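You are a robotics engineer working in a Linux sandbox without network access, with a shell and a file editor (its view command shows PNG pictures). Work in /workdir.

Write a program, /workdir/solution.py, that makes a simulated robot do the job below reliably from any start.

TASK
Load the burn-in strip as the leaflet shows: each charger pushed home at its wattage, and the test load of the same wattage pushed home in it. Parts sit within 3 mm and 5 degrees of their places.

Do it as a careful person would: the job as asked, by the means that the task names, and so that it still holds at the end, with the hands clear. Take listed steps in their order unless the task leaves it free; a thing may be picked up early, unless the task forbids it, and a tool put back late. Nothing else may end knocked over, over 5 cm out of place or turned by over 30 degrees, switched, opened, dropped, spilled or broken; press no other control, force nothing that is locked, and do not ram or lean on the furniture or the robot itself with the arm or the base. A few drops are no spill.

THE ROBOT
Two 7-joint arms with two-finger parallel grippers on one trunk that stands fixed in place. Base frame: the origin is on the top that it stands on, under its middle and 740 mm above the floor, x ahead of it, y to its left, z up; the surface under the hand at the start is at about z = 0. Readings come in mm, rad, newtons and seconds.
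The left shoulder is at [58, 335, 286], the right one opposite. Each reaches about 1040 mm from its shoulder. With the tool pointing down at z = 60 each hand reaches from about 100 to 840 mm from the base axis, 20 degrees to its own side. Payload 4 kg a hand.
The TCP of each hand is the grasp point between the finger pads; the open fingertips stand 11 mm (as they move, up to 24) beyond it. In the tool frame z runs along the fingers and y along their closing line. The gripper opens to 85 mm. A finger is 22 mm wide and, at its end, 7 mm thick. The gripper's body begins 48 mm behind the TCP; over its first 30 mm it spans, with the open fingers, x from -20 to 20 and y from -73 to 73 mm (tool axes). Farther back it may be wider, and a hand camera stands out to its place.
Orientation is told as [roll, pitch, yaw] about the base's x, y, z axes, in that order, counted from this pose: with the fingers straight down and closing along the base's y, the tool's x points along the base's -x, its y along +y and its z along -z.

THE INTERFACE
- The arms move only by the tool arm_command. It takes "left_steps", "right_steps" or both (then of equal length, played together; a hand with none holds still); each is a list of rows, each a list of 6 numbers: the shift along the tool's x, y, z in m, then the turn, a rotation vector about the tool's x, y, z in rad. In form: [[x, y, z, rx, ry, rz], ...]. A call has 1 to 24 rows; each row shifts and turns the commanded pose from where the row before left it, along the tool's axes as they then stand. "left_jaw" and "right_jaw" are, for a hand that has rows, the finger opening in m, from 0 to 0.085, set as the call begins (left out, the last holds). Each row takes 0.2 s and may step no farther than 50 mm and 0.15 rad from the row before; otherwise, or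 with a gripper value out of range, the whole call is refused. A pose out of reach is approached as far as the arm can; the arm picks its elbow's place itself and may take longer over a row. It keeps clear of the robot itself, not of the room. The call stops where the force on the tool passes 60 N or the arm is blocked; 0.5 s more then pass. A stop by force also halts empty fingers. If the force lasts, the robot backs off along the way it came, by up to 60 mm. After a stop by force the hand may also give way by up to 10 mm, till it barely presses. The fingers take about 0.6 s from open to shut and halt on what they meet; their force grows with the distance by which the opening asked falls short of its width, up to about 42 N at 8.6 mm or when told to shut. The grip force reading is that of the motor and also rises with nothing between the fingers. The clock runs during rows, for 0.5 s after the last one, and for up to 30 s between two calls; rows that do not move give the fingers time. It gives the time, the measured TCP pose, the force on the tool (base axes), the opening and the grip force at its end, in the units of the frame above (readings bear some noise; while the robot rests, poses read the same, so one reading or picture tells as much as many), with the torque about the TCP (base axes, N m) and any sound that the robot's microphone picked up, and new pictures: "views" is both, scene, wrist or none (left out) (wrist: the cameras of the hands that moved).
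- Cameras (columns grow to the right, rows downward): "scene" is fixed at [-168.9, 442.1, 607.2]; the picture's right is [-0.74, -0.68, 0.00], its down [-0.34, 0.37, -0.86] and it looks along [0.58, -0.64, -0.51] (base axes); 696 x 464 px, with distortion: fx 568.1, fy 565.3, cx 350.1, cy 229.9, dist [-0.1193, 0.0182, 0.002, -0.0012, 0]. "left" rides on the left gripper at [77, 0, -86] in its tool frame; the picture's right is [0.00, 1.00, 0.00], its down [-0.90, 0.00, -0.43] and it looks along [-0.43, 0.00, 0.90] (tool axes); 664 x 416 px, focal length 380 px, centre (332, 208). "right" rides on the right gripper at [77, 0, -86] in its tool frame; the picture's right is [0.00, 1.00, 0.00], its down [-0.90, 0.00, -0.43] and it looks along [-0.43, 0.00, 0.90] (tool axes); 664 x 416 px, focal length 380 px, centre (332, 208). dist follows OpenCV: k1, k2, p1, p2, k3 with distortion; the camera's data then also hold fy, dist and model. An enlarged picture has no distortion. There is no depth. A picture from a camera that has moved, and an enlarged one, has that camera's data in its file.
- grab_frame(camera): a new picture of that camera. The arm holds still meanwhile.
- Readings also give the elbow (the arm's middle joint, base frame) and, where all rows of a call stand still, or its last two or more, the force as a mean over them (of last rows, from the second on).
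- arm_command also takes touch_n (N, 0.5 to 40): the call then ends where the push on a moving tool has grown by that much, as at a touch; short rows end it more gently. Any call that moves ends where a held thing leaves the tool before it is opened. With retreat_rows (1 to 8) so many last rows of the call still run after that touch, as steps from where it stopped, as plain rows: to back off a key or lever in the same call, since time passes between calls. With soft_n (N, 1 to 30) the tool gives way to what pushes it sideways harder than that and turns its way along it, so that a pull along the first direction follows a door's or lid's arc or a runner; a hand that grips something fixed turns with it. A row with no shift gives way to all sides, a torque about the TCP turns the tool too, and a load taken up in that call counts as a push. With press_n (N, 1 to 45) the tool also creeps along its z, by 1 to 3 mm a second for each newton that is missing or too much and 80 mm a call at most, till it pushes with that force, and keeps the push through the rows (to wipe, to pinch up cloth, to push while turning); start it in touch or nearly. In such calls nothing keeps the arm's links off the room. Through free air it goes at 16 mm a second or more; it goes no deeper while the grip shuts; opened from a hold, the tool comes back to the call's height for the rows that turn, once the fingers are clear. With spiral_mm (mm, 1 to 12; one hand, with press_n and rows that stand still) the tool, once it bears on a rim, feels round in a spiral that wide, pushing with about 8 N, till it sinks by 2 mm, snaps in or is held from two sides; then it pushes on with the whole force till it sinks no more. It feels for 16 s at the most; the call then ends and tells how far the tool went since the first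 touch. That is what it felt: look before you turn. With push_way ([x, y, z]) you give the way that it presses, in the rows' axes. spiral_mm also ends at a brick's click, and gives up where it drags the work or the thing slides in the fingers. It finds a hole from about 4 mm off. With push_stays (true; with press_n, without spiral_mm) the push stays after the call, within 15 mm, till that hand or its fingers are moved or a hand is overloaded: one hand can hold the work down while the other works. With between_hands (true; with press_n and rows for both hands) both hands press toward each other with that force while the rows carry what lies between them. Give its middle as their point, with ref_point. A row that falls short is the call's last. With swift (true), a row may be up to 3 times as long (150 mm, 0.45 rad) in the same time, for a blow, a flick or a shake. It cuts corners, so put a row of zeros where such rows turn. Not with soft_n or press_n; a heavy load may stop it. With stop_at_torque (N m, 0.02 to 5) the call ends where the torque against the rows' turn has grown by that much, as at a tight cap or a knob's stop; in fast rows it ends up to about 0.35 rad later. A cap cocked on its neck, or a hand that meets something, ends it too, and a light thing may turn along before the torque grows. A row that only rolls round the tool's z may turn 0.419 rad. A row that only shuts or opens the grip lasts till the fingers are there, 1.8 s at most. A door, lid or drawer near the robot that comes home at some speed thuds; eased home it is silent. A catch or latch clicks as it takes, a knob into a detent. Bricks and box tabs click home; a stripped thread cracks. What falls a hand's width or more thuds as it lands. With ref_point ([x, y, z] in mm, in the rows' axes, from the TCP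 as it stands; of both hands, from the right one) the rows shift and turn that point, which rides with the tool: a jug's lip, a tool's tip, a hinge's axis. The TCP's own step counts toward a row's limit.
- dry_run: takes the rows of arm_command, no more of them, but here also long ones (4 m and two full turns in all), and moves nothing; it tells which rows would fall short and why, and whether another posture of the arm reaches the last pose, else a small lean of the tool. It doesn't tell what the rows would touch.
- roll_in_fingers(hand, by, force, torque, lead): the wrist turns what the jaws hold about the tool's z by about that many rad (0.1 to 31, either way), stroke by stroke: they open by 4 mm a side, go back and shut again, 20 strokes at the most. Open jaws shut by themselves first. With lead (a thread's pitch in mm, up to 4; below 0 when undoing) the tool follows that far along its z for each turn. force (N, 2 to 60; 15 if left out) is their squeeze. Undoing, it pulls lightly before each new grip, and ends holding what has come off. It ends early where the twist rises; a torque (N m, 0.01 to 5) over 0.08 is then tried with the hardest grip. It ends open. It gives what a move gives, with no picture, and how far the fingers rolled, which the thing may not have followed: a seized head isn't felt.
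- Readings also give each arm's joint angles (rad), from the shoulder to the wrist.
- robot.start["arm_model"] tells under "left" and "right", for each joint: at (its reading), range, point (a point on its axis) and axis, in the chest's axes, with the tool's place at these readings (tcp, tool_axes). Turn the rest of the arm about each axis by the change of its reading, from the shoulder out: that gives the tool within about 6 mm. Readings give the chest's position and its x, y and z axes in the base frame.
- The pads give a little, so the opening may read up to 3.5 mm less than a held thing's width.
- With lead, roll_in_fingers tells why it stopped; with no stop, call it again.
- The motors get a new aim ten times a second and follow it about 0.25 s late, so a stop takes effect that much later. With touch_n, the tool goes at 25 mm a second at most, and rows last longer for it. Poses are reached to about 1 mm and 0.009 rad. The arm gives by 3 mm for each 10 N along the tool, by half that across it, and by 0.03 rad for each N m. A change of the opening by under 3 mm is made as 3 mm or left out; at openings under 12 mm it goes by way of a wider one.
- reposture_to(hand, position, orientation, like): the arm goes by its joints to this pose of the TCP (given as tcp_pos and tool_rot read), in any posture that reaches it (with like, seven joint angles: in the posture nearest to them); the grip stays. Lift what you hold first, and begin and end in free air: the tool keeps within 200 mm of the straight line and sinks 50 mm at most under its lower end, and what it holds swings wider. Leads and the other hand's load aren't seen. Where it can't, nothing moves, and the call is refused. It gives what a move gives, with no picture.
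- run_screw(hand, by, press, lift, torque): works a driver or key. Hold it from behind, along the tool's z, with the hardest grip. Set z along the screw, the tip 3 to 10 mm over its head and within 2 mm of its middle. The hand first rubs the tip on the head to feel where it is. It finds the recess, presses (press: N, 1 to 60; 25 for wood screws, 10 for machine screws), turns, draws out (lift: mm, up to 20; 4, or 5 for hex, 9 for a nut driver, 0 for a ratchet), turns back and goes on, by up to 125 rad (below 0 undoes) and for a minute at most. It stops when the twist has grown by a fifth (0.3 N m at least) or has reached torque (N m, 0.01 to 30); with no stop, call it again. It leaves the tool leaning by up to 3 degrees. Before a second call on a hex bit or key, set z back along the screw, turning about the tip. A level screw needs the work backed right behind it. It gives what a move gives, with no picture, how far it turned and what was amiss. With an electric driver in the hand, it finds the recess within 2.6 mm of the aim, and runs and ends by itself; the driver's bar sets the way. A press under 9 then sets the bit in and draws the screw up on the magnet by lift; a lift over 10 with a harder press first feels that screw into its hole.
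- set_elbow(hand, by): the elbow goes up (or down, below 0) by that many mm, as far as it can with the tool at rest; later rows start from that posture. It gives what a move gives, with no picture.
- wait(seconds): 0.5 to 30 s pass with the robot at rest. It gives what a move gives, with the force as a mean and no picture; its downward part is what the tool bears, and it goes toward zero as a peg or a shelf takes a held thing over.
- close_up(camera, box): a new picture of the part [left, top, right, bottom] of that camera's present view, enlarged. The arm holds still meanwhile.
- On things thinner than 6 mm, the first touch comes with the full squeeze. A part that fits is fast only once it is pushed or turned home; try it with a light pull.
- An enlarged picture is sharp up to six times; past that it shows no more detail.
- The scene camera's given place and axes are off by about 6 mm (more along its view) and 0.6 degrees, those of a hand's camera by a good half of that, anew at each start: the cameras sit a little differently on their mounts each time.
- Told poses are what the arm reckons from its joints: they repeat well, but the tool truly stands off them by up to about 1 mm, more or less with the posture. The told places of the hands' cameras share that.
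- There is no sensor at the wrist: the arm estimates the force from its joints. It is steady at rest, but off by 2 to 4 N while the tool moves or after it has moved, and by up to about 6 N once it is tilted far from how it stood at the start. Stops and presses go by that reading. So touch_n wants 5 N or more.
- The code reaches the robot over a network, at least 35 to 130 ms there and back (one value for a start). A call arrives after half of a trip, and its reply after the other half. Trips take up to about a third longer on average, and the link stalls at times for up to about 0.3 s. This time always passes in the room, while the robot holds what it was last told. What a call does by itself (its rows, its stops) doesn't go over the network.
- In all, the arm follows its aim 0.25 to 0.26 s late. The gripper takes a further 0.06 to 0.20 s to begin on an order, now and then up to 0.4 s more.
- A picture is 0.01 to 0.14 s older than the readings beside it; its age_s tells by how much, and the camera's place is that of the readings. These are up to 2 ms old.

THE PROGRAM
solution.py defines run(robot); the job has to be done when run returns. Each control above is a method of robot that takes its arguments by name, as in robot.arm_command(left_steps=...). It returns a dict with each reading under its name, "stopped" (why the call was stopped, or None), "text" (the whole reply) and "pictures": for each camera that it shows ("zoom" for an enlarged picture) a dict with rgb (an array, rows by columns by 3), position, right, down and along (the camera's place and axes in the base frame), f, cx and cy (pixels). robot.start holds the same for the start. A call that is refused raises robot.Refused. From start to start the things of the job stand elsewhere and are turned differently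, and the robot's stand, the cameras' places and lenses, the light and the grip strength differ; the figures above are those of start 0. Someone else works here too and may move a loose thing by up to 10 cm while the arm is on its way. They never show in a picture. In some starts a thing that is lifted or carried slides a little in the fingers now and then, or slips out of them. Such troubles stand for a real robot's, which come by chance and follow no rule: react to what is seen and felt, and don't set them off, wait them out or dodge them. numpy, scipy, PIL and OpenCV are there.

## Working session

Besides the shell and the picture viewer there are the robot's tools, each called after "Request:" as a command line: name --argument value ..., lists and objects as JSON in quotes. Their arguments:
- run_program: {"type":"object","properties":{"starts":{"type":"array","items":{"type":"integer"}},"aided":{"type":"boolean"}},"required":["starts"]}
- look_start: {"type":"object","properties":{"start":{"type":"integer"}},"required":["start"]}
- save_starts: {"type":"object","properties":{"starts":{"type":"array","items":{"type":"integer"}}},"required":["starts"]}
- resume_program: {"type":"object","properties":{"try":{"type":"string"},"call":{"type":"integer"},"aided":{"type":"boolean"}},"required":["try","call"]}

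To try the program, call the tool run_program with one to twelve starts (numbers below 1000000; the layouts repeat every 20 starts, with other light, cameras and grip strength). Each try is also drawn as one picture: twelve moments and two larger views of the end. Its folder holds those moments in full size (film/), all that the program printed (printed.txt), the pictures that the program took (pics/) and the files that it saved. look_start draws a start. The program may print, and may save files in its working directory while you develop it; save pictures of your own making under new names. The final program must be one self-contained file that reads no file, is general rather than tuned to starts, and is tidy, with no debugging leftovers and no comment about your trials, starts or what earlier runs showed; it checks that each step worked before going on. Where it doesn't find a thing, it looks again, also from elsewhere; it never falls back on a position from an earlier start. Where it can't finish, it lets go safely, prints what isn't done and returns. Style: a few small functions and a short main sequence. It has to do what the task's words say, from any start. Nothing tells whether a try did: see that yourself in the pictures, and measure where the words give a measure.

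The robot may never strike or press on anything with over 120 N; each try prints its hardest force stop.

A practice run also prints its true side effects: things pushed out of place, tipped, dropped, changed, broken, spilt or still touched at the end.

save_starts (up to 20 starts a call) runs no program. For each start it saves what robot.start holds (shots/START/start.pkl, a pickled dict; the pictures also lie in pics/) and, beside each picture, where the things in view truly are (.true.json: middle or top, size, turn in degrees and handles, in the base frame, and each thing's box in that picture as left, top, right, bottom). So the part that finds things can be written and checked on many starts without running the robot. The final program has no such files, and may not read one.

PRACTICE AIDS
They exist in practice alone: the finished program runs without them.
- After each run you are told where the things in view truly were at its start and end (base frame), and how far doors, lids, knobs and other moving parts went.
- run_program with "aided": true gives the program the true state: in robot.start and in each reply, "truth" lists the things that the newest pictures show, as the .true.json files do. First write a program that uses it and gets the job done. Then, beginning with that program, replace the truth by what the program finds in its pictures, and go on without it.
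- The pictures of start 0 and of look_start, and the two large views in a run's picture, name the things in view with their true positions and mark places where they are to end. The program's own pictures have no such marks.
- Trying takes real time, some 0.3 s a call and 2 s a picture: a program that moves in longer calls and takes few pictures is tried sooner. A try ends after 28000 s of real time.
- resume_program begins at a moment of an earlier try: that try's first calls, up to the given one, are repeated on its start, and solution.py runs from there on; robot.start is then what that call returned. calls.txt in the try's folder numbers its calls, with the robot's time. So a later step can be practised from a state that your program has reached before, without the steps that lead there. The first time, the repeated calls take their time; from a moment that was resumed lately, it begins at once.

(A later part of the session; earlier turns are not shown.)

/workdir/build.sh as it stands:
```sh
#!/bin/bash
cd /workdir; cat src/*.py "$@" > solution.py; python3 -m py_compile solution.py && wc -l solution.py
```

Request:
run_program --starts '[303,307,312,314]' --aided true

```text
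start 303: the program ran to its end; ended at 1720 s after 1049 calls; force stops 0; side effects: none; picture: runs/027_start303/film.png
truly, at the start (base frame, mm): white charger middle [262.0, -55.0, 44.0], turned -90.0 degrees; gold test load middle [262.0, -254.0, 41.0], turned -90.0 degrees; black charger middle [262.0, 125.0, 44.0], turned -90.0 degrees; red test load middle [262.0, -422.0, 41.0], turned -90.0 degrees; blue charger middle [262.0, -115.0, 44.0], turned -90.0 degrees; silver test load middle [262.0, -198.0, 41.0], turned -90.0 degrees; pink charger middle [262.0, 5.0, 44.0], turned -90.0 degrees; purple test load middle [262.0, -366.0, 41.0], turned -90.0 degrees; green charger middle [262.0, 65.0, 44.0], turned -90.0 degrees; orange test load middle [262.0, -310.0, 41.0], turned -90.0 degrees; burn-in leaflet middle [583.0, -158.0, 133.0], turned -95.0 degrees; burn-in strip middle [388.0, -150.0, 33.0], turned -90.0 degrees; burn-in pallet middle [330.0, -150.0, 16.0], turned -90.0 degrees
truly, at the end (base frame, mm): white charger middle [398.0, -29.0, 67.0], turned -90.0 degrees; gold test load middle [398.0, -29.0, 113.0], turned -90.0 degrees; black charger middle [398.0, -89.0, 67.0], turned -90.0 degrees; red test load middle [399.0, -89.0, 113.0], turned 90.0 degrees; blue charger middle [398.0, -149.0, 67.0], turned -90.0 degrees; silver test load middle [398.0, -149.0, 113.0], turned -90.0 degrees; pink charger middle [398.0, -209.0, 67.0], turned -90.0 degrees; purple test load middle [398.0, -209.0, 113.0], turned -90.0 degrees; green charger middle [398.0, -269.0, 67.0], turned -90.0 degrees; orange test load middle [398.0, -269.0, 113.0], turned -90.0 degrees; blue t-shirt middle [306.0, 453.0, 44.0], its own corners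 (two of the hem, then the upper outer ends) [[213.0, 445.0, 3.0], [317.0, 471.0, 2.0], [226.0, 328.0, 12.0], [239.0, 512.0, 1.0]], the middle of its top edge [416.0, 422.0, 4.0], 12% lying open; burn-in strip middle [390.0, -149.0, 33.0], turned -90.0 degrees; burn-in pallet middle [331.0, -149.0, 16.0], turned -90.0 degrees; burn-in leaflet middle [584.0, -158.0, 133.0], turned -95.0 degrees
20 W black charger: it is not where it was
20 W red test load: it is not where it was
All chargers and test loads are home.

start 307: the program ran to its end; ended at 2264 s after 1300 calls; force stops 0; side effects: none; picture: runs/027_start307/film.png
truly, at the start (base frame, mm): white charger middle [262.0, -55.0, 44.0], turned -90.0 degrees; gold test load middle [262.0, -254.0, 41.0], turned -90.0 degrees; black charger middle [262.0, 125.0, 44.0], turned -90.0 degrees; red test load middle [262.0, -422.0, 41.0], turned -90.0 degrees; blue charger middle [262.0, -115.0, 44.0], turned -90.0 degrees; silver test load middle [262.0, -198.0, 41.0], turned -90.0 degrees; pink charger middle [262.0, 5.0, 44.0], turned -90.0 degrees; purple test load middle [262.0, -366.0, 41.0], turned -90.0 degrees; green charger middle [262.0, 65.0, 44.0], turned -90.0 degrees; orange test load middle [262.0, -310.0, 41.0], turned -90.0 degrees; burn-in leaflet middle [589.0, -110.0, 133.0], turned -86.0 degrees; burn-in strip middle [388.0, -150.0, 33.0], turned -90.0 degrees; burn-in pallet middle [330.0, -150.0, 16.0], turned -90.0 degrees; parts bin middle [625.0, -600.0, 63.0], turned -90.0 degrees
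truly, at the end (base frame, mm): white charger middle [398.0, -29.0, 67.0], turned 90.0 degrees; gold test load middle [398.0, -29.0, 113.0], turned -90.0 degrees; black charger middle [398.0, -89.0, 67.0], turned -90.0 degrees; red test load middle [398.0, -89.0, 113.0], turned -90.0 degrees; blue charger middle [398.0, -149.0, 67.0], turned -90.0 degrees; silver test load middle [398.0, -149.0, 113.0], turned -90.0 degrees; pink charger middle [398.0, -209.0, 67.0], turned -90.0 degrees; purple test load middle [398.0, -209.0, 113.0], turned -90.0 degrees; green charger middle [398.0, -269.0, 67.0], turned -90.0 degrees; orange test load middle [398.0, -268.0, 113.0], turned -90.0 degrees; blue t-shirt middle [306.0, 453.0, 44.0], its own corners (two of the hem, then the upper outer ends) [[213.0, 445.0, 3.0], [317.0, 471.0, 2.0], [226.0, 328.0, 12.0], [239.0, 512.0, 1.0]], the middle of its top edge [416.0, 422.0, 4.0], 12% lying open; burn-in strip middle [390.0, -149.0, 33.0], turned -90.0 degrees; burn-in pallet middle [331.0, -149.0, 16.0], turned -90.0 degrees; burn-in leaflet middle [589.0, -110.0, 133.0], turned -86.0 degrees
12 W white charger: it slipped out of the fingers
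12 W white charger: it slipped out of the fingers
12 W white charger: it slipped out of the fingers
12 W white charger: it slipped out of the fingers
12 W white charger: it slipped out of the fingers
30 W blue charger: it slipped out of the fingers
45 W pink charger: it slipped out of the fingers
45 W purple test load: it is not where it was
All chargers and test loads are home.

start 312: the program ran to its end; ended at 1934 s after 1204 calls; force stops 0; side effects: none; picture: runs/027_start312/film.png
truly, at the start (base frame, mm): white charger middle [262.0, 45.0, 44.0], turned -90.0 degrees; gold test load middle [262.0, -154.0, 41.0], turned -90.0 degrees; black charger middle [262.0, 225.0, 44.0], turned -90.0 degrees; red test load middle [262.0, -322.0, 41.0], turned -90.0 degrees; blue charger middle [262.0, -15.0, 44.0], turned -90.0 degrees; silver test load middle [262.0, -98.0, 41.0], turned -90.0 degrees; pink charger middle [262.0, 105.0, 44.0], turned -90.0 degrees; purple test load middle [262.0, -266.0, 41.0], turned -90.0 degrees; green charger middle [262.0, 165.0, 44.0], turned -90.0 degrees; orange test load middle [262.0, -210.0, 41.0], turned -90.0 degrees; burn-in strip middle [388.0, -50.0, 33.0], turned -90.0 degrees; burn-in pallet middle [330.0, -50.0, 16.0], turned -90.0 degrees; burn-in leaflet middle [618.0, -75.0, 133.0], turned -94.0 degrees; blue t-shirt middle [306.0, 553.0, 44.0], its own corners (two of the hem, then the upper outer ends) [[213.0, 545.0, 3.0], [317.0, 571.0, 2.0], [226.0, 428.0, 12.0], [238.0, 612.0, 1.0]], the middle of its top edge [416.0, 522.0, 4.0], 12% lying open
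truly, at the end (base frame, mm): white charger middle [398.0, 72.0, 67.0], turned -90.0 degrees; gold test load middle [398.0, 72.0, 113.0], turned -90.0 degrees; black charger middle [398.0, 12.0, 67.0], turned 90.0 degrees; red test load middle [399.0, 12.0, 113.0], turned -90.0 degrees; blue charger middle [398.0, -48.0, 67.0], turned -90.0 degrees; silver test load middle [398.0, -48.0, 113.0], turned -90.0 degrees; pink charger middle [398.0, -108.0, 67.0], turned -90.0 degrees; purple test load middle [399.0, -108.0, 113.0], turned -90.0 degrees; green charger middle [399.0, -168.0, 67.0], turned -90.0 degrees; orange test load middle [399.0, -168.0, 113.0], turned 90.0 degrees; burn-in strip middle [390.0, -48.0, 33.0], turned -90.0 degrees; burn-in pallet middle [331.0, -49.0, 16.0], turned -90.0 degrees; blue t-shirt middle [306.0, 553.0, 44.0], its own corners (two of the hem, then the upper outer ends) [[213.0, 545.0, 3.0], [317.0, 571.0, 2.0], [226.0, 428.0, 12.0], [238.0, 612.0, 1.0]], the middle of its top edge [416.0, 522.0, 4.0], 12% lying open; burn-in leaflet middle [619.0, -76.0, 133.0], turned -94.0 degrees
12 W gold test load: it slipped out of the fingers
12 W gold test load: it slipped out of the fingers
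65 W orange test load: it is not where it was
65 W orange test load: it slipped out of the fingers
All chargers and test loads are home.

start 314: the program ran to its end; ended at 1478 s after 920 calls; force stops 0; side effects: none; picture: runs/027_start314/film.png
truly, at the start (base frame, mm): white charger middle [262.0, -55.0, 44.0], turned -90.0 degrees; gold test load middle [262.0, -254.0, 41.0], turned -90.0 degrees; black charger middle [262.0, 125.0, 44.0], turned -90.0 degrees; red test load middle [262.0, -422.0, 41.0], turned -90.0 degrees; blue charger middle [262.0, -115.0, 44.0], turned -90.0 degrees; silver test load middle [262.0, -198.0, 41.0], turned -90.0 degrees; pink charger middle [262.0, 5.0, 44.0], turned -90.0 degrees; purple test load middle [262.0, -366.0, 41.0], turned -90.0 degrees; green charger middle [262.0, 65.0, 44.0], turned -90.0 degrees; orange test load middle [262.0, -310.0, 41.0], turned -90.0 degrees; burn-in leaflet middle [565.0, -155.0, 133.0], turned -89.0 degrees; burn-in strip middle [388.0, -150.0, 33.0], turned -90.0 degrees; burn-in pallet middle [330.0, -150.0, 16.0], turned -90.0 degrees
truly, at the end (base frame, mm): white charger middle [397.0, -29.0, 67.0], turned -90.0 degrees; gold test load middle [397.0, -29.0, 113.0], turned -90.0 degrees; black charger middle [397.0, -89.0, 67.0], turned 90.0 degrees; red test load middle [397.0, -89.0, 113.0], turned -90.0 degrees; blue charger middle [397.0, -149.0, 67.0], turned -90.0 degrees; silver test load middle [397.0, -149.0, 113.0], turned -90.0 degrees; pink charger middle [397.0, -209.0, 67.0], turned -90.0 degrees; purple test load middle [398.0, -209.0, 113.0], turned -90.0 degrees; green charger middle [397.0, -269.0, 67.0], turned -90.0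 degrees; orange test load middle [398.0, -269.0, 113.0], turned -90.0 degrees; blue t-shirt middle [306.0, 453.0, 44.0], its own corners (two of the hem, then the upper outer ends) [[213.0, 445.0, 3.0], [317.0, 471.0, 2.0], [226.0, 328.0, 12.0], [239.0, 512.0, 1.0]], the middle of its top edge [416.0, 422.0, 4.0], 12% lying open; burn-in strip middle [389.0, -149.0, 33.0], turned -90.0 degrees; burn-in pallet middle [331.0, -149.0, 16.0], turned -90.0 degrees; burn-in leaflet middle [568.0, -155.0, 133.0], turned -89.0 degrees
65 W green charger: it is not where it was
All chargers and test loads are home.
```

```bash
cd /workdir && python3 summ.py 027_start303 027_start307 027_start312 027_start314 | cut -c1-420; echo; grep -h "cmd set_down" runs/027_start*/out.txt | awk '{n[$5]++} END{for(k in n) print k" rows:",n[k]}'; grep -h "cmd set_down" runs/027_start*/out.txt | grep -o "stopped.*" | cut -c1-50 | sort | uniq -c; ./build.sh; md5sum solution.py; grep -c -E "harness|practice|truth" solution.py; diff final_clean.py solution.py
```

```text
## 027_start303
28.5 white: E U P(w32 c.48 0>0) drop[288 -54 92 ] x0.86[320 24 26]z-0.0T[321 25 27]90 P(w58 c.60 0>0 lay) P(w32 c.31 32>58 stand) P(w32 c.48 0>0) in push+s
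215.4 gold: P(w24 c.76 10>10) drop[314 -57 82] x0.72[315 -41 35]z1.0T[316 -41 38]0 P(w24 c.80 0>0) in push+s
328.8 black: P(w32 c.48 0>0) drop[314 -63 104 ] x0.81[314 -74 40]z1.0T[314 -74 41]0 P(w32 c.24 0>0 stand) !not where it was x0.80[304 -117 25]z-0.0T[304 -117 27]90 P(w58 c.54 0>0 lay) P(w32 c.41 32>58 stand) P(w32 c.48 0>0) in push+s
572.6 red: P(w24 c.76 10>10) drop[313 -200 82] x0.64[317 -185 19]z-0.0T[318 -186 20]90 E U P(w24 c.35 0>0 lay) P(w24 c.27 32>58 stand) P(w24 c.80 0>0) !not where it was x0.71[371 -430 18]z-0.0T[372 -430 20]90 P(w24 c.22 58>32 stand) E P(w24 c.80 0>0) in push+s
867.5 blue: P(w32 c.48 0>0) drop[315 -114 104 ] x0.89[314 -126 39]z1.0T[314 -126 41]0 P(w32 c.24 0>0 stand) P(w32 c.48 0>0) in push+s
1007.7 silver: P(w24 c.80 0>0) drop[315 -198 87] x0.33 x0.74[315 -198 35]z1.0T[316 -198 38]0 P(w24 c.80 0>0) in push+s
1152.4 pink: P(w32 c.48 0>0) drop[370 -209 116 ] x0.78[467 -225 31]z-0.8T[468 -225 33]149 P(w30 c.48 0>58 lay) E P(w30 c.26 32>58 stand) P(w32 c.48 0>0) in push+s
1327.3 purple: P(w24 c.76 10>10) drop[313 -234 82] x0.76[312 -230 35]z1.0T[313 -229 38]0 P(w24 c.80 0>0) in push+s
1438.5 green: P(w32 c.48 0>0) drop[316 10 98 ] x0.76[313 -7 27 ]z-0.0T[314 -7 28]90 P(w30 c.40 0>0 lay) P(w30 c.40 32>58 stand) P(w32 c.48 0>0) in push+s
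1605.1 orange: P(w24 c.76 10>10) drop[288 -309 81] x0.80[295 -310 36]z1.0T[296 -310 38]0 P(w24 c.76 10>10) in push+s !test loads are home. END real 3161 s
## 027_start307
29.0 white: E U P(w32 c.48 0>0) !out of the fingers x0.87[314 -91 27]z-0.0T[315 -91 27]90 P(w58 c.60 0>0 lay) P(w32 c.22 45>45 stand) !out of the fingers x0.85[321 68 28]z-0.0T[321 68 28]90 P(w58 c.32 0>0 lay) !out of the fingers x0.91[326 79 28]z0.0T[327 80 28]90 P(w58 c.69 10>10 lay) !out of the fingers x0.89[358 97 28]z-0.0T[359 98 28]90 P(w30 c.39 45>45 stand) P(w32 c.48 0>0) !out of the fingers x0.84[315 -14 41]
531.9 gold: P(w24 c.76 10>10) drop[313 -29 111] x0.76[323 -29 37]z1.0T[323 -29 38]0 P(w24 c.80 0>0) in push+s
652.0 black: P(w32 c.48 0>0) drop[315 18 104 ] x0.77[319 -59 26 ]z-0.0T[319 -59 27]90 P(w58 c.24 0>0 lay) P(w32 c.28 32>58 stand) P(w32 c.48 0>0) in push+s
830.4 red: P(w24 c.76 10>10) drop[312 -116 80] x0.68[315 -104 36]z1.0T[315 -104 38]0 P(w24 c.80 0>0) in push+s
951.7 blue: P(w32 c.48 0>0) drop[342 -149 117 ] x0.82[409 -156 69 ]z-0.0T[409 -156 70]90 P(w30 c.40 32>58 stand) E P(w32 c.48 0>0) !out of the fingers x0.80[305 -183 27]z-0.0T[305 -183 27]90 P(w58 c.60 0>0 lay) P(w32 c.42 58>32 stand) P(w32 c.48 0>0) in push+s
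1233.2 silver: P(w24 c.80 0>0) drop[289 -197 82] x0.76[292 -198 37]z1.0T[293 -198 38]0 P(w24 c.80 0>0) in push+s
1352.7 pink: P(w32 c.48 0>0) drop[341 -209 116 ] x0.82[406 -208 70]z-0.0T[407 -209 70]90 P(w30 c.40 32>58 stand) P(w32 c.48 0>0) !out of the fingers x0.82[302 -340 33]z0.2T[302 -341 33]77 E U P(w32 c.27 13>13 lay) P(w32 c.35 45>45 stand) P(w32 c.48 0>0) in push+s
1662.3 purple: P(w24 c.76 10>10) !not where it was x0.74[222 -365 21]z-0.2T[222 -366 21]103 E U P(w24 c.29 20>34 lay) drop[250 -366 65] x0.70[262 -370 31]z0.0T[263 -371 32]90 E U P(w24 c.30 10>10 lay) P(w24 c.27 32>58 stand) P(w24 c.80 0>0) in push+s
1937.5 green: P(w32 c.48 0>0) drop[314 -157 105 ] x0.87[315 -169 41]z1.0T[315 -169 41]0 P(w32 c.24 0>0 stand) P(w32 c.48 0>0) in push+s
2079.5 orange: P(w24 c.76 10>10) drop[287 -309 81] x0.70[314 -311 20]z0.0T[314 -312 20]90 P(w24 c.56 0>0 lay) P(w24 c.27 32>58 stand) P(w24 c.80 0>0) in push+s !test loads are home. END real 3685 s
## 027_start312
27.9 white: P(w32 c.48 0>0) drop[369 70 116 ] x0.84[478 67 15]z-0.0T[478 67 16]90 P(w30 c.20 0>0 lay) P(w30 c.25 45>45 stand) E P(w32 c.48 0>0) in push+s
203.9 gold: P(w24 c.80 0>0) !out of the fingers x0.74[316 0 36]z1.0T[316 0 38]0 P(w24 c.80 0>0) !out of the fingers x0.71[314 32 36]z1.0T[314 32 38]0 P(w24 c.80 0>0) miss in push+s
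401.8 black: P(w32 c.48 0>0) drop[341 10 117] x0.79[495 4 15]z-0.0T[495 4 16]90 P(w58 c.72 0>0 lay) P(w30 c.43 32>58 stand) E P(w32 c.48 0>0) in push+s
584.6 red: P(w24 c.76 10>10) drop[314 -182 82] x0.75[315 -176 36]z1.0T[315 -176 38]0 P(w24 c.80 0>0) in push+s
707.6 blue: P(w32 c.48 0>0) drop[396 -49 116 ] x0.81[400 -49 79]z1.0T[400 -49 79]7 push+ push+s push+
846.6 silver: P(w24 c.80 0>0) drop[370 -47 160] x0.00 x0.00 x0.00 x0.00 x0.75[502 -4 11]z0.0T[502 -5 12]90 P(w51 c.59 0>0 lay) P(w14 c.35 32>58 stand) P(w24 c.80 0>0) in push+s
1152.8 pink: P(w32 c.48 0>0) drop[316 -108 117 ] x0.81[318 -109 41]z1.0T[318 -110 41]0 E U P(w32 c.24 0>0 stand) P(w32 c.48 0>0) in push+s
1304.8 purple: P(w24 c.76 10>10) drop[314 -264 82] x0.76[314 -240 36]z1.0T[314 -240 38]0 P(w24 c.80 0>0) in push+s
1421.5 green: P(w32 c.48 0>0) drop[316 138 98 ] x0.81[314 124 40]z1.0T[314 124 41]0 P(w32 c.44 10>10) in push+s
1536.5 orange: P(w24 c.80 0>0) drop[290 -208 82] x0.69[318 -209 19]z0.0T[318 -209 20]90 P(w24 c.42 0>0 lay) P(w24 c.27 32>58 stand) P(w24 c.80 0>0) !not where it was x0.65[371 -263 19]z-0.0T[371 -264 20]90 P(w24 c.49 0>0 lay) P(w24 c.22 32>58 stand) !out of the fingers x0.70[372 -300 19]z0.0T[372 -301 20]90 P(w24 c.49 0>0 lay) P(w24 c.22 32>58 stand) P(w24 c.80 0>0) in push+s !test loads are home. END real 3264 s
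## 027_start314
28.6 white: P(w32 c.48 0>0) drop[315 -55 104 ] x0.82[315 11 27]z-0.0T[316 11 27]90 P(w58 c.60 0>0 lay) P(w32 c.41 32>58 stand) P(w32 c.48 0>0) in push+s
211.1 gold: P(w24 c.76 10>10) drop[313 -55 82] x0.76[313 -55 37]z1.0T[314 -56 38]0 P(w24 c.80 0>0) in push+s
326.1 black: P(w32 c.48 0>0) drop[367 -89 117 ] x0.81[451 -125 37]z-0.8T[451 -125 37]140 P(w32 c.17 27>49 lay) P(w32 c.41 32>58 stand) P(w32 c.48 0>0) in push+s
510.4 red: P(w24 c.76 10>10) drop[314 -145 82] x0.74[313 -120 37 ]z1.0T[314 -120 38]0 P(w24 c.80 0>0) in push+s
627.8 blue: P(w32 c.48 0>0) drop[315 -132 105 ] x0.82[313 -185 27]z-0.0T[313 -186 27]90 P(w58 c.60 0>0 lay) P(w32 c.42 58>32 stand) E P(w32 c.48 0>0) in push+s
807.8 silver: P(w24 c.80 0>0) drop[315 -148 112] x0.80[328 -148 37]z1.0T[329 -148 38]0 P(w24 c.80 0>0) in push+s
924.0 pink: P(w32 c.48 0>0) drop[314 -182 99 ] x0.80[314 -192 41]z1.0T[314 -193 41]0 P(w32 c.48 0>0) in push+s
1041.0 purple: P(w24 c.76 10>10) drop[314 -365 82] x0.74[315 -360 36]z1.0T[315 -360 38]0 P(w24 c.80 0>0) in push+s
1159.3 green: P(w32 c.48 0>0) drop[397 -269 117 ] x0.82[391 -269 79]z1.0T[392 -270 79]11 push+s !not where it was x0.80[396 -268 67]z1.0T[396 -269 67]1 push+
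1331.4 orange: P(w24 c.76 10>10) drop[369 -268 154] x0.74[473 -273 22]z0.8T[474 -274 23]33 P(w24 c.30 3>32 stand) P(w24 c.80 0>0) in push+s !test loads are home. END real 2736 s

2 rows: 32
7 rows: 23
8 rows: 23
10 rows: 26
11 rows: 20
     18 stopped in row 10 (right hand): the force on the t
     12 stopped in row 11 (right hand): the force on the t
      2 stopped in row 9 (right hand): the force on the to
1200 solution.py
9ec6847f6e11f350e16e052befde2d84  solution.py
0
1101,1104c1101,1105
<     tool = goal @ inv(held)
<     travel(bench, raised(tool, CLEARANCE), part, held)
<     if bench.hand.move(raised(tool, -3), 2, touch_n=6):
<         bench.hand.rise(1)
---
>     """Lower the part onto a free spot, by touch from a height that clears it should it fall."""
>     hand, tool = bench.hand, goal @ inv(held)
>     travel(bench, raised(tool, STANDOFF), part, held)
>     if hand.move(raised(tool, 15), 5, touch_n=10) or hand.move(raised(tool, -3), 2, touch_n=6):
>         hand.rise(1)
```

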